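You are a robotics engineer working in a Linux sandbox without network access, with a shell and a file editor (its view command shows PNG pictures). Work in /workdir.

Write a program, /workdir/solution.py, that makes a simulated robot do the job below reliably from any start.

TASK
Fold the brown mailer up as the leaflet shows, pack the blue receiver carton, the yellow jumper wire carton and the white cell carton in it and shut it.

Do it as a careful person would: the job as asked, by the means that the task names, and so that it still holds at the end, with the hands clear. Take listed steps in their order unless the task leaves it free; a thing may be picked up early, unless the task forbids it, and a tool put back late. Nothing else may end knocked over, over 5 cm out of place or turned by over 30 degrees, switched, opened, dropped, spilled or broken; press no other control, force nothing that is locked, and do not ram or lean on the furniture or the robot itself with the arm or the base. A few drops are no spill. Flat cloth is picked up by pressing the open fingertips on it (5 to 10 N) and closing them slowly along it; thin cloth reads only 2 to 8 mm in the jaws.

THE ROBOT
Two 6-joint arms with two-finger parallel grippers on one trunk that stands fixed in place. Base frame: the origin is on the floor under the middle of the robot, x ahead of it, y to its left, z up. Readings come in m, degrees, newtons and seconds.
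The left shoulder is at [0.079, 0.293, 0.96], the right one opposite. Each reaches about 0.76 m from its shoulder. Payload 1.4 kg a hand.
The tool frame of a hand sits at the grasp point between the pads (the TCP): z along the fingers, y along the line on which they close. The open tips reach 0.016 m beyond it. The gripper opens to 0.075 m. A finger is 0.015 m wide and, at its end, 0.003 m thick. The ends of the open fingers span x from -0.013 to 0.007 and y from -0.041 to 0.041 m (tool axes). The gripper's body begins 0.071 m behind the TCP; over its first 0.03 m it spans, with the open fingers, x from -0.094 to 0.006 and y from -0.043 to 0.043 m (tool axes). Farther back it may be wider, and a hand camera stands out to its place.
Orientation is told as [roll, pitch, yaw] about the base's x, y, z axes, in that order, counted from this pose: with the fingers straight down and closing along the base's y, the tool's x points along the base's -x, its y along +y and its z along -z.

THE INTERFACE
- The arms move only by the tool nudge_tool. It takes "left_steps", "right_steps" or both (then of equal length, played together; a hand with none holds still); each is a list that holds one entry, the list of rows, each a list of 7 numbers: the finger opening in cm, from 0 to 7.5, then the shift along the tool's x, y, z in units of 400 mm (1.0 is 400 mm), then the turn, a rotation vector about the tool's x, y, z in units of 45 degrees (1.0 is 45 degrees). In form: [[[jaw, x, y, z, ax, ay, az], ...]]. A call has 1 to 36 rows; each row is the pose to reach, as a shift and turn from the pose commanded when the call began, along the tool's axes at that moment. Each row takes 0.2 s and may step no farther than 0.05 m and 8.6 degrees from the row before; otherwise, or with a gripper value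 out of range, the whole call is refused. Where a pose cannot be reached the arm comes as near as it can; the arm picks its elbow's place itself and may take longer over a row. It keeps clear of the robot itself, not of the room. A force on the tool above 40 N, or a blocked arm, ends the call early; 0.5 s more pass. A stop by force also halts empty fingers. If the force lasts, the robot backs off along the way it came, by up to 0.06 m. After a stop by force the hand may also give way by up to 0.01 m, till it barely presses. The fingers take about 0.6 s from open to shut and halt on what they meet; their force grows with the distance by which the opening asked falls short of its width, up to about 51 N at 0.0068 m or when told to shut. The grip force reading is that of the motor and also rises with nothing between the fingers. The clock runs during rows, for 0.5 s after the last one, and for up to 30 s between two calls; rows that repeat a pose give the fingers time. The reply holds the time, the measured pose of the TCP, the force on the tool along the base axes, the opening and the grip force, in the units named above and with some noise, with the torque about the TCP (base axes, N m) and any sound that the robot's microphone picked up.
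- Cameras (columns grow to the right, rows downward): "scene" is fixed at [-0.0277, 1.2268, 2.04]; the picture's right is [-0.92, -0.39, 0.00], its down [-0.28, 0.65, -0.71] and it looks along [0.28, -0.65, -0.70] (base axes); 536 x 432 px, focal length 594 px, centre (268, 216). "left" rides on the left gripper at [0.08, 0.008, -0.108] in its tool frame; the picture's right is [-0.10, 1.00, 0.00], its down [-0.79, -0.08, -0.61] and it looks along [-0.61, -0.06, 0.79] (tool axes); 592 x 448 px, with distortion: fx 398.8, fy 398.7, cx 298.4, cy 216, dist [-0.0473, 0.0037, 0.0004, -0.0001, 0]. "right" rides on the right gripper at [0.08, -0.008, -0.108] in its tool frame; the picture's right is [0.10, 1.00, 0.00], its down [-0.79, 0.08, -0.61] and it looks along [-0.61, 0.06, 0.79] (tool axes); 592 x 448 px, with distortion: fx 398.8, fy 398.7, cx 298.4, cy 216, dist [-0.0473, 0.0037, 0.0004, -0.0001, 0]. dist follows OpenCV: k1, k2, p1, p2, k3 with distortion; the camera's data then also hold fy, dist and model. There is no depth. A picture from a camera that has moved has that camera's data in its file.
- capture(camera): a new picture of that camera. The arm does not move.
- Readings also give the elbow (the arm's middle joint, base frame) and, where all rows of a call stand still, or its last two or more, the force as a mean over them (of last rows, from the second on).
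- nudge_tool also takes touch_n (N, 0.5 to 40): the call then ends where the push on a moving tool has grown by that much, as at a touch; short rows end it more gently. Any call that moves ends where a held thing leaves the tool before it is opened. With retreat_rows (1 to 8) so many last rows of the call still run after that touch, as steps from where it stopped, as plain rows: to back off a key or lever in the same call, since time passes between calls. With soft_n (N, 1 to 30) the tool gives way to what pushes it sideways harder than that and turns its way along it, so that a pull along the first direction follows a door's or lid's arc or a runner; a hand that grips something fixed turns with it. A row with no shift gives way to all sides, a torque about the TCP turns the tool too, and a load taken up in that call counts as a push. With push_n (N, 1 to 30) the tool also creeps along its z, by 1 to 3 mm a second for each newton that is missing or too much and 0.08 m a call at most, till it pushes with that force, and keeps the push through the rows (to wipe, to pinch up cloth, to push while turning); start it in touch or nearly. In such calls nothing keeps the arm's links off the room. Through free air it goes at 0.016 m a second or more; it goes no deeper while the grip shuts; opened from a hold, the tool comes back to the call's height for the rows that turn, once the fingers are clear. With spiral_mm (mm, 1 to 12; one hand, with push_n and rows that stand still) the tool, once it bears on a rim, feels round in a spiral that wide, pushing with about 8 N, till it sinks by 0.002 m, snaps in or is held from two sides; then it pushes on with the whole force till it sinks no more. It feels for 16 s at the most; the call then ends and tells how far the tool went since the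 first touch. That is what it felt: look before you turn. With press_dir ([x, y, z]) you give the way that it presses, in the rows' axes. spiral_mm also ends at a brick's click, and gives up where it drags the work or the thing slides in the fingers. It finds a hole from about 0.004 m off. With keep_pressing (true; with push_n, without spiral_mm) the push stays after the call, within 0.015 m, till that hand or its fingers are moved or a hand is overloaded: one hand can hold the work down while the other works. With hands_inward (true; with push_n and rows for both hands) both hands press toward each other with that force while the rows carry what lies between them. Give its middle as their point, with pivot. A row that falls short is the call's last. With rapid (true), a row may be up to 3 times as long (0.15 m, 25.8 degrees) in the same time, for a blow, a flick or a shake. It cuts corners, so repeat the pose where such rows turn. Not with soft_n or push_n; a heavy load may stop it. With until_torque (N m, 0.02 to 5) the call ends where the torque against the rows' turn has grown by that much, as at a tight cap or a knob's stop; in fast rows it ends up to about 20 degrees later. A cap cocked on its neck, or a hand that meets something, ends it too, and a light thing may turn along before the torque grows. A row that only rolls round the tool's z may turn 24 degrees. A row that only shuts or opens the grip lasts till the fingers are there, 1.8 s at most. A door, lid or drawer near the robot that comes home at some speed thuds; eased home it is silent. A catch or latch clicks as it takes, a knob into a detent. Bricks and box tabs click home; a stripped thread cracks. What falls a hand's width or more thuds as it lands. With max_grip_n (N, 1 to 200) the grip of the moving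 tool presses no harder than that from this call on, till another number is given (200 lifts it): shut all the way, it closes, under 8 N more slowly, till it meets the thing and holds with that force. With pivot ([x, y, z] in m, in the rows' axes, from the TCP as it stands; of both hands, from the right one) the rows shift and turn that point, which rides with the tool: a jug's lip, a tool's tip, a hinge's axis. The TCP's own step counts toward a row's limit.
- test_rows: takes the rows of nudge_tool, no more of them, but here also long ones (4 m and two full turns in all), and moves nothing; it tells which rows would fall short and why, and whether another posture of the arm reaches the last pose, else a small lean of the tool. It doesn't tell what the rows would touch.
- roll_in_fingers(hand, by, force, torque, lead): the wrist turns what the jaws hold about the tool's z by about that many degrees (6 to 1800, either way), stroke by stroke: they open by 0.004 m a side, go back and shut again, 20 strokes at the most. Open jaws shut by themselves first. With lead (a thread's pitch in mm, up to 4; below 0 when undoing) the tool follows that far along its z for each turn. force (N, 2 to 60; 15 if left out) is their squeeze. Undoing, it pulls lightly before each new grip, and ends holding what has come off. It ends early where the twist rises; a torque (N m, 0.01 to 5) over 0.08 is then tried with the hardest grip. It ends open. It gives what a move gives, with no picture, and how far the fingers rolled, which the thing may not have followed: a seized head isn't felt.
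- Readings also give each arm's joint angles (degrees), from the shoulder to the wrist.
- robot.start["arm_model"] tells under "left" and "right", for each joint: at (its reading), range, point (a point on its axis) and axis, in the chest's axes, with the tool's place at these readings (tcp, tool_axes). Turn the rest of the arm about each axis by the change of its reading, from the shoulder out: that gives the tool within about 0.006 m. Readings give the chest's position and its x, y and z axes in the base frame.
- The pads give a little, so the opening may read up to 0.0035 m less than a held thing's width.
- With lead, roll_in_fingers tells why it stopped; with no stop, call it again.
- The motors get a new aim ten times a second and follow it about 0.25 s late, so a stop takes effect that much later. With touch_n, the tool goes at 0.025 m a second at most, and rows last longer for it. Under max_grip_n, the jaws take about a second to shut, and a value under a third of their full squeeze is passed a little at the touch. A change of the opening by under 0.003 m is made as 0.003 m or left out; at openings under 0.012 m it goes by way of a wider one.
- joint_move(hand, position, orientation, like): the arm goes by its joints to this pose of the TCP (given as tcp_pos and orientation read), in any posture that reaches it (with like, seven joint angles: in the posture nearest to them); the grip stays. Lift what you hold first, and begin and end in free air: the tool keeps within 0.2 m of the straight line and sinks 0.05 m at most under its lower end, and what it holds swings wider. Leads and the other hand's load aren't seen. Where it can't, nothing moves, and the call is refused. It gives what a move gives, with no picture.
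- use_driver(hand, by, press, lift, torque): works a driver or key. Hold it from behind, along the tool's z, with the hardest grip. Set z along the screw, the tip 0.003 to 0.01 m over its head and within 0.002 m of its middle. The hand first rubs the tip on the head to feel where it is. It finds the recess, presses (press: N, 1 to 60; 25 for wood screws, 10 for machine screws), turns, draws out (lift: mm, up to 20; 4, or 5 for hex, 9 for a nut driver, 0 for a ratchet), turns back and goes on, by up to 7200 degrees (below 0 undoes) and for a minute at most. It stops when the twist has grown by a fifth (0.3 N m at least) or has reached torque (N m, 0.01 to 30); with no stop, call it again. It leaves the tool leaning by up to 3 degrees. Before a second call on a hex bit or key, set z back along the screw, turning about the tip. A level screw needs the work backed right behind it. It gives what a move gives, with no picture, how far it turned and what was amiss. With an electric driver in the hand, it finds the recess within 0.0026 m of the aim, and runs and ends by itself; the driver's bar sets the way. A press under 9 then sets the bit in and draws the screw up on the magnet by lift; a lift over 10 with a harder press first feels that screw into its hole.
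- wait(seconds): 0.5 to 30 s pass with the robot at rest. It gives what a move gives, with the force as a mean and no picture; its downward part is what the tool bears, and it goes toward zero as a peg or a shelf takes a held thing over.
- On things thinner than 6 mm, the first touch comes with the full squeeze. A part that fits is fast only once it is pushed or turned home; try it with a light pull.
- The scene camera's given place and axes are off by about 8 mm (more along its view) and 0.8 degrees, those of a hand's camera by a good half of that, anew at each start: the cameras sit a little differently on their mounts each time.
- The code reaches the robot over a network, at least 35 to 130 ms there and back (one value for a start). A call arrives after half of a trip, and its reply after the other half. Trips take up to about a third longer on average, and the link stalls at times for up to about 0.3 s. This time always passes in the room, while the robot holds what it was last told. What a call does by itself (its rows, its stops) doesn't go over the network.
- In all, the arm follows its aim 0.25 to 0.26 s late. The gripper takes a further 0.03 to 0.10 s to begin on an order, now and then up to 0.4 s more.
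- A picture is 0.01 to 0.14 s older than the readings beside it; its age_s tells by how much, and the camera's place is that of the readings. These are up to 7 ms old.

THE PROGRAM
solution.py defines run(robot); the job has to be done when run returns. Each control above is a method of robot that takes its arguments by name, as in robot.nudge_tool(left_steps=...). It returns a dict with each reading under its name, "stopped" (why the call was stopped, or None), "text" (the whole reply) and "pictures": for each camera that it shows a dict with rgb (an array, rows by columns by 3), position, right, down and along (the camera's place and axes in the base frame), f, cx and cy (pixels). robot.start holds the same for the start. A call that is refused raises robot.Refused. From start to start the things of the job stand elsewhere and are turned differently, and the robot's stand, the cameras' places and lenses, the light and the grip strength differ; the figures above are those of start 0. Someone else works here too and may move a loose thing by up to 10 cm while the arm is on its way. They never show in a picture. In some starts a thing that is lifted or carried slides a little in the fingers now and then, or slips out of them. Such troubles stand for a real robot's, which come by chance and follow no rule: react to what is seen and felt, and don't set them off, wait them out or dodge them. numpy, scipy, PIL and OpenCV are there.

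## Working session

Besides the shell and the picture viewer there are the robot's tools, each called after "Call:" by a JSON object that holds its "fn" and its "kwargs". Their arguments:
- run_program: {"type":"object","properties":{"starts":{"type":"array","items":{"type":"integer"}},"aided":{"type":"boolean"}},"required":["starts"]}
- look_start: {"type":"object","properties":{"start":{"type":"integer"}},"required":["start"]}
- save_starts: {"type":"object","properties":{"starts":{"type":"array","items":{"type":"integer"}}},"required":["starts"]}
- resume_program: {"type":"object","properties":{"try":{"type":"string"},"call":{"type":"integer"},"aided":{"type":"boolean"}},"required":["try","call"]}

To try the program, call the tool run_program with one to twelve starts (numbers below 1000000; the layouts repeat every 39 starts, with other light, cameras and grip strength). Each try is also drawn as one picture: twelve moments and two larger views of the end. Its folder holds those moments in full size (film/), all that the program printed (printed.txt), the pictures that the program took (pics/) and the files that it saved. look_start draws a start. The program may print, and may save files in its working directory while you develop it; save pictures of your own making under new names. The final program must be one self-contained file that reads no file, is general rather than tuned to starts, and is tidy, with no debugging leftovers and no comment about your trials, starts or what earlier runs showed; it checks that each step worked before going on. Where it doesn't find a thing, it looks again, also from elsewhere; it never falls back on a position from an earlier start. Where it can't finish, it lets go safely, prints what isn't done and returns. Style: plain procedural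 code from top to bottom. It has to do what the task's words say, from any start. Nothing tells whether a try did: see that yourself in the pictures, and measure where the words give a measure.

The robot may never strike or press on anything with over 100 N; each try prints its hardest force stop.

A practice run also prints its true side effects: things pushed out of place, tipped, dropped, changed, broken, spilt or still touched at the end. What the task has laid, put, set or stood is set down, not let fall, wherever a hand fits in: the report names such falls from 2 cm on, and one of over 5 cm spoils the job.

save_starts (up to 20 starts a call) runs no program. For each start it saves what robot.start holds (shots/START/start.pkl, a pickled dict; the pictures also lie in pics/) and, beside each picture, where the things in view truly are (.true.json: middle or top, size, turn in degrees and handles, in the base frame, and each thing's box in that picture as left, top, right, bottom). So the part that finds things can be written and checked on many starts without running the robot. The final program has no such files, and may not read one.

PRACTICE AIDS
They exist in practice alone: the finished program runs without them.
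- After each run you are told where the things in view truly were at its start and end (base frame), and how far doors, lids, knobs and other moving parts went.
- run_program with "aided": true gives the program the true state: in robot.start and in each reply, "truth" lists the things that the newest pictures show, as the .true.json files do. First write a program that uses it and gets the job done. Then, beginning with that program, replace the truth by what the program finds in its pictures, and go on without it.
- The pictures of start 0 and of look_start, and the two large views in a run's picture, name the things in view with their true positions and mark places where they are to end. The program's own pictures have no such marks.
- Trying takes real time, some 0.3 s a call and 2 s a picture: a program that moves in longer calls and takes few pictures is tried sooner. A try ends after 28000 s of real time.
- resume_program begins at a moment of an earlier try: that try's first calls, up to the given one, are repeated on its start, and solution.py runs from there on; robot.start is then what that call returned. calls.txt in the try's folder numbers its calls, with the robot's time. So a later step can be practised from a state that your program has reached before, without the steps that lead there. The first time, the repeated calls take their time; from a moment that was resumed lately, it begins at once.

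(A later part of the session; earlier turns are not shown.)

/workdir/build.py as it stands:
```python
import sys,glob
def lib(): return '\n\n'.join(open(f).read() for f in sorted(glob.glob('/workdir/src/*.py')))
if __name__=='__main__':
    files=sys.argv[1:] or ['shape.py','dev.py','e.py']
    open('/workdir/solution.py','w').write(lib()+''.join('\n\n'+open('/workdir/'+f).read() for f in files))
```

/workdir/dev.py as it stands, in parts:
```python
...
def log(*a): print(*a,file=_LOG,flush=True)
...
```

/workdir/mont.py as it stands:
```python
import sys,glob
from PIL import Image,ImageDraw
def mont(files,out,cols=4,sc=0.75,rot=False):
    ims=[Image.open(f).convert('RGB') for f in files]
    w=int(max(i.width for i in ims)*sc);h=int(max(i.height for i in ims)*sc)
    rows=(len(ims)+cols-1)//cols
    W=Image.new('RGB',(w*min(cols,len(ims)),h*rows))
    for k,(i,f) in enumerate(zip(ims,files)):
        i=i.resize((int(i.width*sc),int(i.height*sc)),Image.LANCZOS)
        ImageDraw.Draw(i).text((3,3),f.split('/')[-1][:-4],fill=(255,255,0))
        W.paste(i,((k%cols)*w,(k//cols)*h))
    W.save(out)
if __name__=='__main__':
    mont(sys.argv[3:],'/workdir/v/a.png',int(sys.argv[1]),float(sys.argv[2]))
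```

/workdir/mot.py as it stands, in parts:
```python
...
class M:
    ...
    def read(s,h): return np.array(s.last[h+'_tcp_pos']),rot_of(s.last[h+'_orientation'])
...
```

Call:
{"fn": "resume_program", "kwargs": {"try": "118_start230", "call": 449, "aided": true}}

```text
start 230: the program ran to its end; ended at 1748 s after 386 calls; force stops 0; side effects: yellow jumper wire carton was let fall 5 cm into its place; white cell carton was let fall 5 cm into its place; picture: runs/119_start230/film.png
truly, at the start (base frame, m): brown mailer middle [0.348, 0.152, 0.741], turned -116.0 degrees; blue receiver carton middle [0.457, -0.095, 0.748], turned 84.0 degrees; brown mailer inside top [0.352, 0.15, 0.743], turned -116.0 degrees; yellow jumper wire carton middle [0.317, -0.097, 0.748], turned 73.0 degrees; white cell carton middle [0.314, -0.166, 0.749], turned 109.0 degrees; brown mailer front wall middle [0.272, 0.189, 0.741], turned to 0.0 degrees (shut 90.0, open 0.0); brown mailer left outer wall middle [0.402, 0.262, 0.741], turned to -0.0 degrees (shut 90.0, open 0.0); brown mailer back wall middle [0.425, 0.114, 0.741], turned to -0.0 degrees (shut 90.0, open 0.0); brown mailer left front ear middle [0.321, 0.288, 0.741], turned to -0.0 degrees (shut 90.0, open 0.0); brown mailer right inner wall middle [0.265, -0.021, 0.741], turned to 0.0 degrees (shut 90.0, open 0.0); brown mailer left back ear middle [0.472, 0.215, 0.741], turned to 0.0 degrees (shut 90.0, open 0.0); brown mailer left wall top middle [0.417, 0.293, 0.741], turned to 0.0 degrees (shut 90.0, open 0.0); brown mailer right wall top middle [0.28, 0.01, 0.741], turned to 0.0 degrees (shut 90.0, open 0.0); brown mailer right outer wall middle [0.295, 0.041, 0.741], turned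 to -0.0 degrees (shut 90.0, open 0.0); brown mailer left inner wall middle [0.432, 0.324, 0.741], turned to 0.0 degrees (shut 90.0, open 0.0); brown mailer right front ear middle [0.224, 0.088, 0.741], turned to -0.0 degrees (shut 90.0, open 0.0)
truly, at the end (base frame, m): brown mailer middle [0.42, 0.073, 0.741], turned -91.0 degrees; blue receiver carton middle [0.422, 0.103, 0.751], turned 91.0 degrees; brown mailer inside top [0.424, 0.073, 0.743], turned -91.0 degrees; yellow jumper wire carton middle [0.398, 0.045, 0.771], turned 89.0 degrees; white cell carton middle [0.403, 0.084, 0.769], turned 89.0 degrees; brown mailer left wall top middle [0.421, 0.161, 0.805], turned to 89.2 degrees (shut 90.0, open 0.0); brown mailer left lid wing middle [0.477, 0.175, 0.857], turned to -0.6 degrees (shut 90.0, open 0.0); brown mailer left outer wall middle [0.421, 0.164, 0.773], turned to 89.6 degrees (shut 90.0, open 0.0); brown mailer left inner wall middle [0.421, 0.157, 0.774], turned to 90.2 degrees (shut 90.0, open 0.0); brown mailer left back ear middle [0.451, 0.16, 0.772], turned to 89.5 degrees (shut 90.0, open 0.0); brown mailer front wall middle [0.365, 0.074, 0.773], turned to 89.4 degrees (shut 90.0, open 0.0); brown mailer tuck flap middle [0.476, 0.072, 0.937], turned to 0.4 degrees (shut 90.0, open 0.0); brown mailer lid middle [0.475, 0.072, 0.857], turned to -0.4 degrees (shut 90.0, open 0.0); steel parts dish middle [0.03, -0.62, 0.781], turned 180.0 degrees; brown mailer back wall middle [0.474, 0.072, 0.773], turned to 89.5 degrees (shut 90.0, open 0.0); brown mailer right lid wing middle [0.473, -0.03, 0.857], turned to -0.1 degrees (shut 90.0, open 0.0)
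truly, parts that move: brown mailer front wall turns from 90 (shut) to 0 (open) degrees: 0 at the start, 0 to 138.1 on the way, 89.4 at the end; brown mailer left outer wall turns from 90 (shut) to 0 (open) degrees: -0 at the start, -0 to 90.4 on the way, 89.6 at the end; brown mailer back wall turns from 90 (shut) to 0 (open) degrees: -0 at the start, -0 to 147.2 on the way, 89.5 at the end; brown mailer left front ear turns from 90 (shut) to 0 (open) degrees: -0 at the start, -6.5 to 150.5 on the way, 89.5 at the end; brown mailer right inner wall turns from 90 (shut) to 0 (open) degrees: 0 at the start, -0.1 to 110 on the way, 98.4 at the end; brown mailer left back ear turns from 90 (shut) to 0 (open) degrees: 0 at the start, -28.2 to 150.9 on the way, 89.5 at the end; brown mailer left wall top turns from 90 (shut) to 0 (open) degrees: 0 at the start, -0.2 to 99.4 on the way, 89.2 at the end; brown mailer right wall top turns from 90 (shut) to 0 (open) degrees: 0 at the start, -0.1 to 98.7 on the way, 80.8 at the end
```

```bash
cd /workdir && cut -c1-200 runs/119_start230/log.txt | tail -80; ls runs/119_start230/ | head -80
```

```text
HINDERED pack the held thing left the tool
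  fit 0.99
look l   err [ 1.8 -3.3] -1.0 moved [ 1. -3.]
  fit 0.97
look r   err [ 1.2 -0.5] -0.2 moved [-1.  3.]
  carton yellow 0.53
carton yellow [0.395 0.055 0.743] err [-1.4 11. ] -12.8
  carton blue 0.76
carton blue [0.418 0.1   0.743] err [-0.4 -2.5] -3.8
    blue [ 1. 30.] -178 0.751 0 est [-1. 28.] -2 age 0
    yellow [-21. -29.] 180 0.772 40 est [-23. -17.] -13 age 0
  fit 0.97
look r   err [ 1.6 -0.5] -0.4 moved [2. 1.]
  carton yellow 0.53
carton yellow [0.399 0.058 0.743] err [ 0.7 13. ] -15.8
  carton blue 0.76
carton blue [0.421 0.102 0.743] err [ 0.  -1.8] -2.8
    blue [ 2. 29.] -178 0.751 0 est [-0. 28.] -1 age 0
    yellow [-21. -29.] 180 0.772 40 est [-21. -16.] -16 age 0
  ! 749  right hand out of reach, approached as far as the arm can: row 1 (row 1: the arm can't take that pose from this posture; short by 0.0 m and 3.0 degrees)
HINDERED pack a pose was out of reach
  ?? arms 26 mm apart f- m5; commanded 17 f- m5
  fit 0.95
look l   err [ 2.1 -3.2] -1.1 moved [ 3. -2.]
  fit 0.97
look r   err [ 1.  -0.2] -0.0 moved [-1.  3.]
  carton yellow 0.52
carton yellow [0.4   0.058 0.743] err [-0.5 11.6] -12.8
  carton blue 0.76
carton blue [0.424 0.102 0.743] err [ 0.3 -2.5] -4.8
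    blue [ 1. 30.] -178 0.751 0 est [ 1. 27.] -3 age 0
    yellow [-21. -29.] -180 0.771 40 est [-23. -17.] -13 age 0
plan [('white', array([ 0.3793, -0.1684]))]
drag white [ 0.3077 -0.1684  0.758 ] [ 0.3774 -0.1681  0.7583]
  carton white 0.81
carton white [ 0.28  -0.081  0.74 ] err [-8.7 -4. ] 0.2
  fit 0.97
look r   err [0.3 0.6] 0.3 moved [-1.  1.]
  carton yellow 0.55
carton yellow [0.398 0.058 0.743] err [-2.7 11.8] -9.8
  carton blue 0.77
carton blue [0.423 0.104 0.743] err [-1.4 -0.7] -3.8
    blue [ 1. 30.] -178 0.751 0 est [-0. 29.] -2 age 0
    yellow [-21. -29.] -180 0.771 40 est [-25. -17.] -10 age 0
plan [('white', array([ 0.3793, -0.1284]))]
drag white [ 0.2694 -0.0788  0.7588] [ 0.3797 -0.125   0.7586]
  carton white 0.93
carton white [ 0.287 -0.08   0.732] err [-1.7 -2.5] 0.2
touch -0.8
  carton white 0.92
carton white [ 0.397 -0.128  0.74 ] err [-4.3 -3.8] -0.8
  fit 0.96
look r   err [0.3 0.4] 0.1 moved [-0. -0.]
  carton yellow 0.53
carton yellow [0.399 0.059 0.743] err [-1.7 12.3] -12.8
  carton blue 0.76
carton blue [0.423 0.104 0.743] err [-1.3 -0.9] -1.8
    blue [ 1. 30.] -178 0.751 0 est [-0. 28.] 0 age 0
    yellow [-21. -29.] -180 0.771 40 est [-23. -17.] -13 age 0
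  carton white 0.88
carton white [ 0.399 -0.127  0.738] err [-2.5 -2.2] -0.8
touch -0.3
picked white 0.0355
DROPPED over white [0.407 0.083 0.824]
drop bw=90 fw=89 lfe=90 liw=90 low=90 lwt=89 rbe=90 rfe=90 riw=98 row=90 rwt=81 | [0.42, 0.073, 0.741] -91.0 t0
HINDERED pack the held thing left the tool
  fit 0.98
look l   err [ 1.8 -2.8] -1.1 moved [ 1. -3.]
  fit 0.98
look r   err [ 1.1 -0.1] 0.0 moved [-1.  3.]
  carton white 0.76
carton white [0.409 0.094 0.743] err [4.2 8.4] 1.2
  carton yellow 0.52
carton yellow [0.4   0.053 0.743] err [-0.6  7.1] -15.8
  carton blue 0.51
carton blue [0.424 0.102 0.743] err [ 0.4 -2.8] -4.8
    blue [ 1. 30.] -178 0.751 0 est [ 1. 27.] -3 age 0
    yellow [-21. -29.] -180 0.771 40 est [-23. -21.] -16 age 0
    white [-17.  10.] -180 0.769 0 est [-14.  19.] 1 age 0
CK packed 835
calls.txt
ck_packed.pkl
film
film.png
k001.pkl
k002.pkl
k003.pkl
k006.pkl
k007.pkl
k008.pkl
k009.pkl
k010.pkl
k012.pkl
k013.pkl
k014.pkl
k015.pkl
k016.pkl
k017.pkl
k018.pkl
k021.pkl
k022.pkl
k023.pkl
k024.pkl
k025.pkl
k026.pkl
k027.pkl
k028.pkl
k029.pkl
k030.pkl
k031.pkl
k032.pkl
k033.pkl
k034.pkl
k035.pkl
k036.pkl
k037.pkl
k040.pkl
k041.pkl
k042.pkl
k043.pkl
k044.pkl
k045.pkl
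k046.pkl
k047.pkl
k048.pkl
k049.pkl
k050.pkl
k051.pkl
k052.pkl
k053.pkl
k054.pkl
k055.pkl
k056.pkl
k059.pkl
k060.pkl
k061.pkl
log.txt
pics
printed.txt
s001_look_l.png
s001_look_s.png
s002_look_r.png
s002_look_s.png
s003_carton_r.png
s004_drop_s.png
s005_drop_r.png
s006_look_l.png
s006_look_s.png
s007_look_r.png
s007_look_s.png
s008_carton_r.png
s009_carton_r.png
s010_carton_r.png
s011_down_r.png
s012_look_r.png
s012_look_s.png
s013_carton_r.png
s014_carton_r.png
s015_carton_r.png
s016_look_r.png
```

```bash
cd /workdir && cut -c1-170 runs/119_start230/log.txt | grep -vE "^  fit|^  carton|^look|est \[" | head -60; ls runs/119_start230/*drop*; python3 mont.py 3 0.8 $(ls runs/119_start230/*drop_r.png) runs/119_start230/s061_carton_r.png
```

```text
restored 449 0.2
carton blue [ 0.617 -0.124  0.736] err [ 4.3 -3.7] 0.2
touch -1.1
picked blue 0.0412
DROPPED lift blue [ 0.614 -0.125  0.837]
drop bw=89 lwt=89 rbe=90 riw=98 row=90 rwt=81 | [0.416, 0.071, 0.741] -91.0 t0
HINDERED pack the held thing left the tool
carton blue [ 0.618 -0.123  0.74 ] err [ 5.  -3.3] 0.2
carton blue [ 0.617 -0.123  0.736] err [ 3.4 -3.5] 0.2
touch -0.8
picked blue 0.041
touch 1.2
    r at [ 5.1 31.1 11.2] goal [ 8. 33. 10.] dq [ 0.1  2.5  1.4 -1.3  0.1  0.7] F [-0.9, -1.6, 8.0]
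down bw=89 fw=89 lfe=90 liw=90 low=90 lwt=89 rbe=90 riw=98 row=90 rwt=81 | [0.416, 0.071, 0.741] -91.0 t0
carton blue [0.421 0.099 0.743] err [ 0.6 -2.7] 0.2
plan [('yellow', array([ 0.5193, -0.1684]))]
drag yellow [ 0.5173 -0.1354  0.7579] [ 0.5234 -0.1611  0.7578]
carton yellow [ 0.517 -0.142  0.734] err [ 1.8 -2.2] -0.8
touch -2.7
carton yellow [ 0.524 -0.165  0.74 ] err [-2.5 -4.1] 0.2
carton blue [0.42  0.1   0.743] err [-0.5 -1.7] 0.2
carton yellow [ 0.527 -0.165  0.736] err [ 0.7 -3.9] 0.2
touch -0.9
picked yellow 0.0376
DROPPED 0.125 yellow [ 0.386 -0.051  0.855]
drop bw=89 fw=89 low=90 lwt=89 rbe=90 rfe=90 riw=98 row=90 rwt=81 | [0.416, 0.071, 0.741] -91.0 t0
HINDERED pack the held thing left the tool
carton blue [0.418 0.102 0.743] err [-1.8  0.1] 0.2
carton yellow [ 0.376 -0.056  0.74 ] err [-6.1 -4.6] -0.8
plan [('yellow', array([ 0.3993, -0.1284]))]
drag yellow [ 0.3797 -0.0478  0.7571] [ 0.4033 -0.1215  0.7568]
carton yellow [ 0.382 -0.051  0.734] err [-0.1 -0.3] 0.2
touch -1.5
carton yellow [ 0.405 -0.124  0.74 ] err [-5.9 -3.9] -0.8
carton blue [0.418 0.101 0.743] err [-0.3 -1.5] 0.2
carton yellow [ 0.412 -0.124  0.736] err [ 1.4 -3.1] -0.8
touch -0.1
picked yellow 0.0374
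DROPPED over yellow [0.405 0.044 0.827]
drop bw=90 fw=89 low=90 lwt=89 rbe=90 rfe=90 riw=98 row=90 rwt=81 | [0.415, 0.071, 0.741] -91.0 t0
HINDERED pack the held thing left the tool
carton yellow [0.395 0.055 0.743] err [-1.4 11. ] -12.8
carton blue [0.418 0.1   0.743] err [-0.4 -2.5] -3.8
carton yellow [0.399 0.058 0.743] err [ 0.7 13. ] -15.8
carton blue [0.421 0.102 0.743] err [ 0.  -1.8] -2.8
  ! 749  right hand out of reach, approached as far as the arm can: row 1 (row 1: the arm can't take that pose from this posture; short by 0.0 m and 3.0 degrees)
HINDERED pack a pose was out of reach
  ?? arms 26 mm apart f- m5; commanded 17 f- m5
carton yellow [0.4   0.058 0.743] err [-0.5 11.6] -12.8
carton blue [0.424 0.102 0.743] err [ 0.3 -2.5] -4.8
plan [('white', array([ 0.3793, -0.1684]))]
drag white [ 0.3077 -0.1684  0.758 ] [ 0.3774 -0.1681  0.7583]
carton white [ 0.28  -0.081  0.74 ] err [-8.7 -4. ] 0.2
carton yellow [0.398 0.058 0.743] err [-2.7 11.8] -9.8
carton blue [0.423 0.104 0.743] err [-1.4 -0.7] -3.8
plan [('white', array([ 0.3793, -0.1284]))]
drag white [ 0.2694 -0.0788  0.7588] [ 0.3797 -0.125   0.7586]
carton white [ 0.287 -0.08   0.732] err [-1.7 -2.5] 0.2
touch -0.8
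carton white [ 0.397 -0.128  0.74 ] err [-4.3 -3.8] -0.8
runs/119_start230/s004_drop_s.png
runs/119_start230/s005_drop_r.png
runs/119_start230/s019_drop_s.png
runs/119_start230/s020_drop_r.png
runs/119_start230/s038_drop_s.png
runs/119_start230/s039_drop_r.png
runs/119_start230/s057_drop_s.png
runs/119_start230/s058_drop_r.png
```

View /workdir/v/a.png

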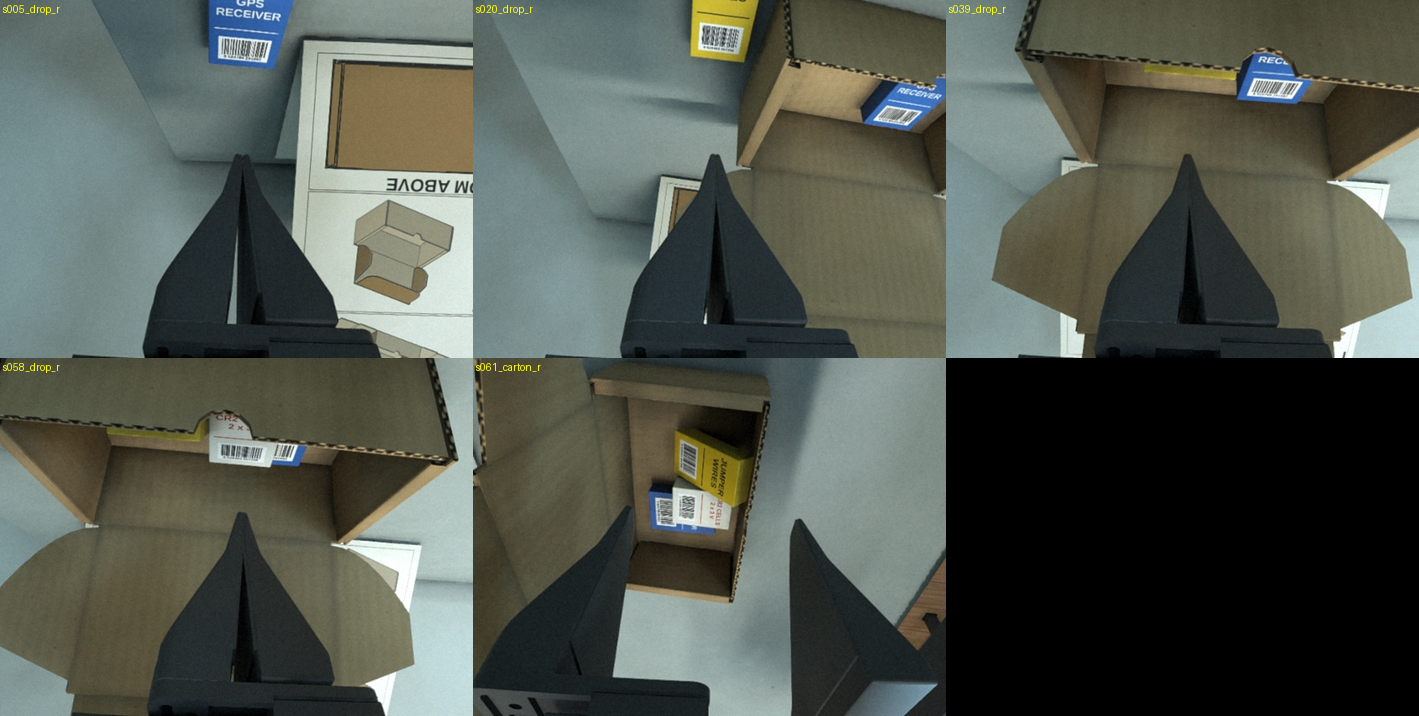

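```bash
cd /workdir && python3 - <<'EOF'
import glob,re,collections
res=collections.defaultdict(list)
for f in sorted(glob.glob('runs/*/log.txt')):
    run=int(f.split('/')[1].split('_')[0]); st=f.split('/')[1].split('start')[1]
    if run<95: continue
    L=open(f).read().split('\n')
    for i,l in enumerate(L):
        if l.startswith('picked'):
            nxt=[x for x in L[i+1:i+7]]
            t=[x for x in nxt if x.startswith('touch')]
            bad=[x[:80] for x in nxt if '!' in x or 'HINDER' in x]
            res[(st)].append((l.split()[1][0],t[0].split()[1] if t else '-',bad))
for k,v in sorted(res.items(),key=lambda x:int(x[0])): print(k,' '.join(f'{a}{b}{c if c else ""}' for a,b,c in v)[:200])
EOF
grep -il "slip\|slid " runs/*/printed.txt runs/*/log.txt runs/*/calls.txt | head
```

```text
0 b-3.8 y-3.6 w-3.0 b-0.9 y-3.0 w-0.9 b- y- w- b-4.5 y-1.7 w-
3 w-1.9 b-0.7 y-1.3
5 w2.1 y1.2 b2.8
7 b0.1 y-0.5 w-1.1
9 w0.4 y-1.3 b-0.2 b1.7 y0.5 w1.4
10 b0.1 y-0.2 w0.0
12 b5.4 y-2.3 b0.5 y-0.9 w1.3
13 b3.1 y0.9 w1.5
14 b1.4 y-1.8 w-0.6
19 b-0.4
20 b0.5 y3.2 w0.5
29 y- y1.0 b3.1 y1.8 b2.0 w2.5
31 b-0.1 y-1.7 w-4.1
210 b3.5 y1.8 w-
211 b-0.3 y-0.6 w-
212 b1.1 y0.6 w-
216 b-1.4 y-3.1 b0.0 y-3.3 w-
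217 b1.9 y1.8 w-
218 b0.8 y1.4 w-
219 b1.2 y1.9 w-
221 b0.1 y-0.4 w-
222 b0.9 y0.9 w-
223 b0.8 y-0.7 w-
225 b3.1 y3.1 w-
227 b1.5 y-1.9 w-
228 b2.9 y1.9 w-
229 b-0.5 y-3.9 w-
230 b0.5 y-0.4 w- b-['HINDERED pack the held thing left the tool'] b1.2 y-['HINDERED pack the held thing left the tool'] y-['HINDERED pack the held thing left the tool'] w-['HINDERED pack the held thing l
231 b0.0 y-0.1 w-
233 b1.9 y-2.3 w-
runs/101_start0/log.txt
runs/102_start31/log.txt
```

```bash
cd /workdir && cp e.py e_drop.py && echo 'def run(robot): stages(robot)' > e.py && python3 build.py && cat sm.sh
```

```text
#!/bin/bash
for r in runs/$1_*; do echo "== $r"; grep -E 'HINDERED|AGAIN|ASTRAY|REFUSED|Unfinished|Error|fail|NOT FOUND|TIGHT|^ +!|look l +lid|\?\? arms' $r/log.txt | grep -vE 'held thing left|click' | cut -c1-${W:-150} | head -${N:-14}; grep -E '^    (blue|yellow|white)' $r/log.txt | tail -3 | cut -d' ' -f5-12 | cut -c1-28 | tr '\n' '|'; grep -E '^CK' $r/log.txt | tail -1; done
```

Call:
{"fn": "run_program", "kwargs": {"starts": [391,392,393,394,395,396,397,398,399,400,401,402], "aided": false}}

```text
start 391: the program ran to its end; ended at 1881 s after 880 calls; force stops 0; side effects: none; picture: runs/120_start391/film.png
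truly, at the start (base frame, m): brown mailer middle [0.479, 0.162, 0.741], turned -154.0 degrees; blue receiver carton middle [0.353, -0.124, 0.748], turned -116.0 degrees; brown mailer inside top [0.481, 0.158, 0.743], turned -154.0 degrees; yellow jumper wire carton middle [0.319, -0.046, 0.748], turned -89.0 degrees; white cell carton middle [0.675, -0.135, 0.749], turned 18.0 degrees; brown mailer right front ear middle [0.342, 0.189, 0.741], turned to -0.0 degrees (shut 90.0, open 0.0); brown mailer right lid wing middle [0.46, -0.036, 0.741], turned to 0.0 degrees (shut 90.0, open 0.0); brown mailer right wall top middle [0.337, 0.093, 0.741], turned to 0.0 degrees (shut 90.0, open 0.0); brown mailer right inner wall middle [0.306, 0.079, 0.741], turned to 0.0 degrees (shut 90.0, open 0.0); brown mailer right outer wall middle [0.368, 0.108, 0.741], turned to -0.0 degrees (shut 90.0, open 0.0); brown mailer right back ear middle [0.415, 0.038, 0.741], turned to 0.0 degrees (shut 90.0, open 0.0); brown mailer front wall middle [0.442, 0.238, 0.741], turned to 0.0 degrees (shut 90.0, open 0.0); brown mailer lid middle [0.552, 0.009, 0.741], turned to -0.0 degrees (shut 90.0, open 0.0); brown mailer tuck flap middle [0.587, -0.064, 0.741], turned to -0.0 degrees (shut 90.0, open 0.0); brown mailer back wall middle [0.516, 0.084, 0.741], turned to -0.0 degrees (shut 90.0, open 0.0); brown mailer left front ear middle [0.543, 0.286, 0.741], turned to -0.0 degrees (shut 90.0, open 0.0)
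truly, at the end (base frame, m): brown mailer left wall top middle [0.438, 0.236, 0.805], turned to 86.8 degrees (shut 90.0, open 0.0); brown mailer left outer wall middle [0.438, 0.239, 0.773], turned to 89.6 degrees (shut 90.0, open 0.0); brown mailer left lid wing middle [0.439, 0.228, 0.779], turned to 89.8 degrees (shut 90.0, open 0.0); brown mailer left inner wall middle [0.438, 0.232, 0.774], turned to 92.5 degrees (shut 90.0, open 0.0); brown mailer front wall middle [0.385, 0.147, 0.773], turned to 89.4 degrees (shut 90.0, open 0.0); brown mailer tuck flap middle [0.388, 0.147, 0.772], turned to 88.1 degrees (shut 90.0, open 0.0); brown mailer lid middle [0.439, 0.148, 0.802], turned to 91.5 degrees (shut 90.0, open 0.0); steel parts dish middle [0.13, -0.62, 0.781], turned 180.0 degrees; nut middle [0.15, -0.638, 0.778], turned -170.0 degrees; brown mailer back wall middle [0.492, 0.149, 0.773], turned to 91.0 degrees (shut 90.0, open 0.0); brown mailer right wall top middle [0.44, 0.06, 0.805], turned to 86.7 degrees (shut 90.0, open 0.0); brown mailer right inner wall middle [0.44, 0.064, 0.774], turned to 93.4 degrees (shut 90.0, open 0.0); brown mailer right outer wall middle [0.44, 0.057, 0.773], turned to 89.6 degrees (shut 90.0, open 0.0); top left desk drawer middle [0.001, -0.406, 0.618], slid to 0.0 (shut 0.0, open 0.33)
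truly, parts that move: brown mailer right front ear turns from 90 (shut) to 0 (open) degrees: -0 at the start, -4.6 to 148.3 on the way, 89.5 at the end; brown mailer right lid wing turns from 90 (shut) to 0 (open) degrees: 0 at the start, -1.3 to 154.1 on the way, 92 at the end; brown mailer right wall top turns from 90 (shut) to 0 (open) degrees: 0 at the start, -0.1 to 98.7 on the way, 86.7 at the end; brown mailer right inner wall turns from 90 (shut) to 0 (open) degrees: 0 at the start, 0 to 110.9 on the way, 93.4 at the end; brown mailer right outer wall turns from 90 (shut) to 0 (open) degrees: -0 at the start, -0 to 90.4 on the way, 89.6 at the end; brown mailer right back ear turns from 90 (shut) to 0 (open) degrees: 0 at the start, -27.9 to 161.8 on the way, 89.9 at the end; brown mailer front wall turns from 90 (shut) to 0 (open) degrees: 0 at the start, 0 to 137.1 on the way, 89.4 at the end; brown mailer lid turns from 90 (shut) to 0 (open) degrees: -0 at the start, -4.2 to 91.5 on the way, 91.5 at the end

start 392: the program ran to its end; ended at 1701 s after 797 calls; force stops 0; side effects: none; picture: runs/120_start392/film.png
truly, at the start (base frame, m): brown mailer middle [0.432, 0.118, 0.741], turned -93.0 degrees; blue receiver carton middle [0.301, -0.089, 0.748], turned 82.0 degrees; brown mailer inside top [0.436, 0.118, 0.743], turned -93.0 degrees; yellow jumper wire carton middle [0.376, -0.183, 0.748], turned 23.0 degrees; white cell carton middle [0.542, -0.108, 0.749], turned 130.0 degrees; brown mailer left front ear middle [0.354, 0.233, 0.741], turned to -0.0 degrees (shut 90.0, open 0.0); brown mailer front wall middle [0.347, 0.122, 0.741], turned to 0.0 degrees (shut 90.0, open 0.0); brown mailer left outer wall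 middle [0.438, 0.24, 0.741], turned to -0.0 degrees (shut 90.0, open 0.0); brown mailer right inner wall middle [0.423, -0.073, 0.741], turned to 0.0 degrees (shut 90.0, open 0.0); brown mailer left wall top middle [0.44, 0.275, 0.741], turned to 0.0 degrees (shut 90.0, open 0.0); brown mailer right wall top middle [0.424, -0.039, 0.741], turned to 0.0 degrees (shut 90.0, open 0.0); brown mailer left inner wall middle [0.442, 0.309, 0.741], turned to 0.0 degrees (shut 90.0, open 0.0); brown mailer right outer wall middle [0.426, -0.004, 0.741], turned to -0.0 degrees (shut 90.0, open 0.0); brown mailer right front ear middle [0.343, 0.011, 0.741], turned to -0.0 degrees (shut 90.0, open 0.0); brown mailer left back ear middle [0.522, 0.225, 0.741], turned to 0.0 degrees (shut 90.0, open 0.0); brown mailer back wall middle [0.518, 0.114, 0.741], turned to -0.0 degrees (shut 90.0, open 0.0)
truly, at the end (base frame, m): brown mailer middle [0.44, 0.15, 0.741], turned -89.0 degrees; brown mailer left wall top middle [0.439, 0.238, 0.805], turned to 85.1 degrees (shut 90.0, open 0.0); brown mailer left outer wall middle [0.438, 0.241, 0.773], turned to 89.6 degrees (shut 90.0, open 0.0); brown mailer left inner wall middle [0.439, 0.234, 0.774], turned to 94.3 degrees (shut 90.0, open 0.0); brown mailer left lid wing middle [0.44, 0.229, 0.779], turned to 92.1 degrees (shut 90.0, open 0.0); brown mailer front wall middle [0.386, 0.149, 0.773], turned to 89.4 degrees (shut 90.0, open 0.0); brown mailer tuck flap middle [0.389, 0.149, 0.772], turned to 88.1 degrees (shut 90.0, open 0.0); brown mailer lid middle [0.441, 0.15, 0.802], turned to 91.4 degrees (shut 90.0, open 0.0); wing nut middle [0.13, -0.652, 0.784], turned 180.0 degrees; brown mailer back wall middle [0.494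, 0.151, 0.773], turned to 91.0 degrees (shut 90.0, open 0.0); steel parts dish middle [0.13, -0.67, 0.781], turned 180.0 degrees; brown mailer right wall top middle [0.442, 0.062, 0.804], turned to 92.0 degrees (shut 90.0, open 0.0); nut middle [0.15, -0.688, 0.778], turned -170.0 degrees; brown mailer right inner wall middle [0.442, 0.066, 0.773], turned to 87.4 degrees (shut 90.0, open 0.0); brown mailer right outer wall middle [0.443, 0.059, 0.773], turned to 89.6 degrees (shut 90.0, open 0.0); top left desk drawer middle [0.001, -0.456, 0.618], slid to 0.0 (shut 0.0, open 0.33)
truly, parts that move: brown mailer left front ear turns from 90 (shut) to 0 (open) degrees: -0 at the start, -6.2 to 150.8 on the way, 89.5 at the end; brown mailer front wall turns from 90 (shut) to 0 (open) degrees: 0 at the start, 0 to 137.9 on the way, 89.4 at the end; brown mailer left outer wall turns from 90 (shut) to 0 (open) degrees: -0 at the start, -0 to 90.4 on the way, 89.6 at the end; brown mailer right inner wall turns from 90 (shut) to 0 (open) degrees: 0 at the start, 0 to 109.2 on the way, 87.4 at the end; brown mailer left wall top turns from 90 (shut) to 0 (open) degrees: 0 at the start, 0 to 99.4 on the way, 85.1 at the end; brown mailer right wall top turns from 90 (shut) to 0 (open) degrees: 0 at the start, 0 to 98.9 on the way, 92 at the end; brown mailer left inner wall turns from 90 (shut) to 0 (open) degrees: 0 at the start, -0.1 to 110.5 on the way, 94.3 at the end; brown mailer right outer wall turns from 90 (shut) to 0 (open) degrees: -0 at the start, -0 to 90.4 on the way, 89.6 at the end

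start 393: the program ran to its end; ended at 1558 s after 712 calls; force stops 0; side effects: none; picture: runs/120_start393/film.png
truly, at the start (base frame, m): brown mailer middle [0.361, 0.19, 0.741], turned -123.0 degrees; blue receiver carton middle [0.285, -0.14, 0.748], turned -12.0 degrees; brown mailer inside top [0.364, 0.188, 0.743], turned -123.0 degrees; yellow jumper wire carton middle [0.604, -0.128, 0.748], turned -73.0 degrees; white cell carton middle [0.42, -0.143, 0.749], turned 0.0 degrees; brown mailer front wall middle [0.289, 0.236, 0.741], turned to 0.0 degrees (shut 90.0, open 0.0); brown mailer back wall middle [0.432, 0.143, 0.741], turned to -0.0 degrees (shut 90.0, open 0.0); brown mailer right outer wall middle [0.294, 0.087, 0.741], turned to -0.0 degrees (shut 90.0, open 0.0); brown mailer left outer wall middle [0.428, 0.292, 0.741], turned to -0.0 degrees (shut 90.0, open 0.0); brown mailer right front ear middle [0.229, 0.143, 0.741], turned to -0.0 degrees (shut 90.0, open 0.0); brown mailer left front ear middle [0.351, 0.329, 0.741], turned to -0.0 degrees (shut 90.0, open 0.0); brown mailer right back ear middle [0.37, 0.051, 0.741], turned to 0.0 degrees (shut 90.0, open 0.0); brown mailer left back ear middle [0.492, 0.237, 0.741], turned to 0.0 degrees (shut 90.0, open 0.0); brown mailer right wall top middle [0.275, 0.058, 0.741], turned to 0.0 degrees (shut 90.0, open 0.0); brown mailer left wall top middle [0.447, 0.322, 0.741], turned to 0.0 degrees (shut 90.0, open 0.0); brown mailer lid middle [0.503, 0.097, 0.741], turned to -0.0 degrees (shut 90.0, open 0.0)
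truly, at the end (base frame, m): brown mailer middle [0.433, 0.153, 0.741], turned -88.0 degrees; brown mailer left wall top middle [0.43, 0.241, 0.804], turned to 92.0 degrees (shut 90.0, open 0.0); brown mailer left outer wall middle [0.43, 0.244, 0.773], turned to 89.6 degrees (shut 90.0, open 0.0); brown mailer left lid wing middle [0.432, 0.232, 0.779], turned to 91.3 degrees (shut 90.0, open 0.0); brown mailer front wall middle [0.379, 0.151, 0.773], turned to 89.4 degrees (shut 90.0, open 0.0); brown mailer tuck flap middle [0.382, 0.151, 0.772], turned to 88.2 degrees (shut 90.0, open 0.0); brown mailer lid middle [0.434, 0.153, 0.802], turned to 91.4 degrees (shut 90.0, open 0.0); steel parts dish middle [0.08, -0.62, 0.781], turned 180.0 degrees; brown mailer back wall middle [0.487, 0.155, 0.773], turned to 91.0 degrees (shut 90.0, open 0.0); brown mailer right wall top middle [0.437, 0.065, 0.805], turned to 81.2 degrees (shut 90.0, open 0.0); brown mailer right inner wall middle [0.437, 0.069, 0.775], turned to 98.0 degrees (shut 90.0, open 0.0); brown mailer right outer wall middle [0.437, 0.062, 0.773], turned to 89.6 degrees (shut 90.0, open 0.0); top left desk drawer middle [-0.049, -0.406, 0.618], slid to 0.0 (shut 0.0, open 0.33)
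truly, parts that move: brown mailer front wall turns from 90 (shut) to 0 (open) degrees: 0 at the start, 0 to 137.2 on the way, 89.4 at the end; brown mailer back wall turns from 90 (shut) to 0 (open) degrees: -0 at the start, -0 to 147.3 on the way, 91 at the end; brown mailer right outer wall turns from 90 (shut) to 0 (open) degrees: -0 at the start, -0 to 90.4 on the way, 89.6 at the end; brown mailer left outer wall turns from 90 (shut) to 0 (open) degrees: -0 at the start, -0 to 90.4 on the way, 89.6 at the end; brown mailer right front ear turns from 90 (shut) to 0 (open) degrees: -0 at the start, -4.8 to 146.1 on the way, 89.5 at the end; brown mailer left front ear turns from 90 (shut) to 0 (open) degrees: -0 at the start, -4.8 to 148.8 on the way, 89.5 at the end; brown mailer right back ear turns from 90 (shut) to 0 (open) degrees: 0 at the start, -29.2 to 160.9 on the way, 90 at the end; brown mailer left back ear turns from 90 (shut) to 0 (open) degrees: 0 at the start, -29.2 to 151.5 on the way, 89.5 at the end

start 394: the program ran to its end; ended at 1770 s after 802 calls; force stops 0; side effects: none; picture: runs/120_start394/film.png
truly, at the start (base frame, m): brown mailer middle [0.445, 0.165, 0.741], turned -142.0 degrees; blue receiver carton middle [0.335, -0.152, 0.748], turned -153.0 degrees; brown mailer inside top [0.448, 0.161, 0.743], turned -142.0 degrees; yellow jumper wire carton middle [0.429, -0.136, 0.748], turned 48.0 degrees; white cell carton middle [0.553, -0.133, 0.749], turned 88.0 degrees; brown mailer right front ear middle [0.306, 0.163, 0.741], turned to -0.0 degrees (shut 90.0, open 0.0); brown mailer right inner wall middle [0.294, 0.047, 0.741], turned to -0.0 degrees (shut 90.0, open 0.0); brown mailer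 right outer wall middle [0.348, 0.09, 0.741], turned to -0.0 degrees (shut 90.0, open 0.0); brown mailer right wall top middle [0.321, 0.068, 0.741], turned to -0.0 degrees (shut 90.0, open 0.0); brown mailer right back ear middle [0.409, 0.03, 0.741], turned to 0.0 degrees (shut 90.0, open 0.0); brown mailer right lid wing middle [0.468, -0.033, 0.741], turned to 0.0 degrees (shut 90.0, open 0.0); brown mailer front wall middle [0.393, 0.232, 0.741], turned to 0.0 degrees (shut 90.0, open 0.0); brown mailer back wall middle [0.498, 0.097, 0.741], turned to -0.0 degrees (shut 90.0, open 0.0); brown mailer lid middle [0.549, 0.03, 0.741], turned to -0.0 degrees (shut 90.0, open 0.0); brown mailer left front ear middle [0.482, 0.299, 0.741], turned to -0.0 degrees (shut 90.0, open 0.0); brown mailer tuck flap middle [0.598, -0.033, 0.741], turned to -0.0 degrees (shut 90.0, open 0.0)
truly, at the end (base frame, m): brown mailer left wall top middle [0.435, 0.238, 0.804], turned to 91.8 degrees (shut 90.0, open 0.0); brown mailer left outer wall middle [0.435, 0.241, 0.773], turned to 89.6 degrees (shut 90.0, open 0.0); brown mailer left lid wing middle [0.436, 0.229, 0.779], turned to 89.9 degrees (shut 90.0, open 0.0); brown mailer front wall middle [0.384, 0.148, 0.773], turned to 89.4 degrees (shut 90.0, open 0.0); brown mailer tuck flap middle [0.387, 0.148, 0.772], turned to 88.2 degrees (shut 90.0, open 0.0); brown mailer lid middle [0.438, 0.15, 0.802], turned to 91.4 degrees (shut 90.0, open 0.0); steel parts dish middle [0.18, -0.67, 0.781], turned 180.0 degrees; brown mailer back wall middle [0.491, 0.152, 0.773], turned to 91.0 degrees (shut 90.0, open 0.0); brown mailer right wall top middle [0.441, 0.062, 0.805], turned to 84.0 degrees (shut 90.0, open 0.0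); brown mailer right inner wall middle [0.441, 0.065, 0.774], turned to 96.3 degrees (shut 90.0, open 0.0); top left desk drawer middle [0.051, -0.456, 0.618], slid to 0.0 (shut 0.0, open 0.33); brown mailer right outer wall middle [0.441, 0.059, 0.773], turned to 89.6 degrees (shut 90.0, open 0.0)
truly, parts that move: brown mailer right front ear turns from 90 (shut) to 0 (open) degrees: -0 at the start, -6.3 to 149.1 on the way, 89.5 at the end; brown mailer right inner wall turns from 90 (shut) to 0 (open) degrees: -0 at the start, -0 to 109.8 on the way, 96.3 at the end; brown mailer right outer wall turns from 90 (shut) to 0 (open) degrees: -0 at the start, -0 to 90.4 on the way, 89.6 at the end; brown mailer right wall top turns from 90 (shut) to 0 (open) degrees: -0 at the start, -0.1 to 99 on the way, 84 at the end; brown mailer right back ear turns from 90 (shut) to 0 (open) degrees: 0 at the start, -27.9 to 150.6 on the way, 89.5 at the end; brown mailer right lid wing turns from 90 (shut) to 0 (open) degrees: 0 at the start, -0.8 to 157.4 on the way, 94.1 at the end; brown mailer front wall turns from 90 (shut) to 0 (open) degrees: 0 at the start, 0 to 138 on the way, 89.4 at the end; brown mailer back wall turns from 90 (shut) to 0 (open) degrees: -0 at the start, -0 to 147 on the way, 91 at the end

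start 395: the program ran to its end; ended at 1553 s after 727 calls; force stops 0; side effects: none; picture: runs/120_start395/film.png
truly, at the start (base frame, m): brown mailer middle [0.434, -0.049, 0.741], turned 15.0 degrees; blue receiver carton middle [0.327, -0.236, 0.748], turned -110.0 degrees; brown mailer inside top [0.433, -0.045, 0.743], turned 15.0 degrees; yellow jumper wire carton middle [0.587, -0.237, 0.748], turned 64.0 degrees; white cell carton middle [0.493, -0.215, 0.749], turned -70.0 degrees; brown mailer left back ear middle [0.305, 0.003, 0.741], turned to 0.0 degrees (shut 90.0, open 0.0); brown mailer left lid wing middle [0.291, 0.088, 0.741], turned to 0.0 degrees (shut 90.0, open 0.0); brown mailer left outer wall middle [0.316, -0.081, 0.741], turned to -0.0 degrees (shut 90.0, open 0.0); brown mailer left wall top middle [0.282, -0.09, 0.741], turned to 0.0 degrees (shut 90.0, open 0.0); brown mailer left inner wall middle [0.249, -0.099, 0.741], turned to 0.0 degrees (shut 90.0, open 0.0); brown mailer back wall middle [0.412, 0.034, 0.741], turned to -0.0 degrees (shut 90.0, open 0.0); brown mailer lid middle [0.39, 0.115, 0.741], turned to -0.0 degrees (shut 90.0, open 0.0); brown mailer left front ear middle [0.348, -0.159, 0.741], turned to -0.0 degrees (shut 90.0, open 0.0); brown mailer tuck flap middle [0.37, 0.192, 0.741], turned to -0.0 degrees (shut 90.0, open 0.0); brown mailer front wall middle [0.456, -0.131, 0.741], turned to 0.0 degrees (shut 90.0, open 0.0); brown mailer right lid wing middle [0.489, 0.141, 0.741], turned to 0.0 degrees (shut 90.0, open 0.0)
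truly, at the end (base frame, m): brown mailer left wall top middle [0.434, 0.238, 0.805], turned to 89.2 degrees (shut 90.0, open 0.0); brown mailer left outer wall middle [0.433, 0.241, 0.773], turned to 89.6 degrees (shut 90.0, open 0.0); brown mailer left lid wing middle [0.435, 0.228, 0.779], turned to 93.8 degrees (shut 90.0, open 0.0); brown mailer front wall middle [0.383, 0.148, 0.773], turned to 89.4 degrees (shut 90.0, open 0.0); brown mailer tuck flap middle [0.386, 0.148, 0.772], turned to 88.2 degrees (shut 90.0, open 0.0); brown mailer lid middle [0.438, 0.15, 0.802], turned to 91.4 degrees (shut 90.0, open 0.0); brown mailer back wall middle [0.491, 0.153, 0.773], turned to 91.0 degrees (shut 90.0, open 0.0); brown mailer right wall top middle [0.442, 0.063, 0.804], turned to 93.1 degrees (shut 90.0, open 0.0); brown mailer right inner wall middle [0.442, 0.067, 0.773], turned to 86.2 degrees (shut 90.0, open 0.0); brown mailer right outer wall middle [0.442, 0.059, 0.773], turned to 89.6 degrees (shut 90.0, open 0.0); wing nut middle [0.08, -0.702, 0.784], turned 180.0 degrees; orange t-shirt middle [0.485, 0.65, 0.742], its own corners (two of the hem, then the upper outer ends) [[0.242, 0.8, 0.742], [0.265, 0.468, 0.742], [0.617, 0.406, 0.743], [0.582, 0.91, 0.743]], the middle of its top edge [0.687, 0.664, 0.742], 100% lying open; steel parts dish middle [0.08, -0.72, 0.781], turned 180.0 degrees; nut middle [0.1, -0.738, 0.778], turned -170.0 degrees
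truly, parts that move: brown mailer left back ear turns from 90 (shut) to 0 (open) degrees: 0 at the start, -27.9 to 153.5 on the way, 89.5 at the end; brown mailer left lid wing turns from 90 (shut) to 0 (open) degrees: 0 at the start, -1.4 to 157.5 on the way, 93.8 at the end; brown mailer left outer wall turns from 90 (shut) to 0 (open) degrees: -0 at the start, -0 to 90.4 on the way, 89.6 at the end; brown mailer left wall top turns from 90 (shut) to 0 (open) degrees: 0 at the start, -0.1 to 98.8 on the way, 89.2 at the end; brown mailer left inner wall turns from 90 (shut) to 0 (open) degrees: 0 at the start, 0 to 105.2 on the way, 90.2 at the end; brown mailer back wall turns from 90 (shut) to 0 (open) degrees: -0 at the start, -0 to 147 on the way, 91 at the end; brown mailer lid turns from 90 (shut) to 0 (open) degrees: -0 at the start, -3.9 to 91.5 on the way, 91.4 at the end; brown mailer left front ear turns from 90 (shut) to 0 (open) degrees: -0 at the start, -6.9 to 146.5 on the way, 89.5 at the end

start 396: the program ran to its end; ended at 1426 s after 674 calls; force stops 1, the hardest at 40 N; side effects: none; picture: runs/120_start396/film.png
truly, at the start (base frame, m): brown mailer middle [0.426, 0.15, 0.741], turned -60.0 degrees; blue receiver carton middle [0.699, -0.058, 0.748], turned 132.0 degrees; brown mailer inside top [0.43, 0.152, 0.743], turned -60.0 degrees; yellow jumper wire carton middle [0.389, -0.077, 0.748], turned 21.0 degrees; white cell carton middle [0.673, -0.163, 0.749], turned -166.0 degrees; brown mailer left front ear middle [0.298, 0.204, 0.741], turned to -0.0 degrees (shut 90.0, open 0.0); brown mailer front wall middle [0.353, 0.108, 0.741], turned to 0.0 degrees (shut 90.0, open 0.0); brown mailer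 right front ear middle [0.409, 0.012, 0.741], turned to -0.0 degrees (shut 90.0, open 0.0); brown mailer left outer wall middle [0.365, 0.256, 0.741], turned to -0.0 degrees (shut 90.0, open 0.0); brown mailer left wall top middle [0.347, 0.287, 0.741], turned to 0.0 degrees (shut 90.0, open 0.0); brown mailer left inner wall middle [0.33, 0.316, 0.741], turned to 0.0 degrees (shut 90.0, open 0.0); brown mailer right inner wall middle [0.523, -0.015, 0.741], turned to 0.0 degrees (shut 90.0, open 0.0); brown mailer right wall top middle [0.505, 0.014, 0.741], turned to 0.0 degrees (shut 90.0, open 0.0); brown mailer right outer wall middle [0.488, 0.044, 0.741], turned to -0.0 degrees (shut 90.0, open 0.0); brown mailer left back ear middle [0.443, 0.289, 0.741], turned to 0.0 degrees (shut 90.0, open 0.0); brown mailer back wall middle [0.501, 0.193, 0.741], turned to -0.0 degrees (shut 90.0, open 0.0)
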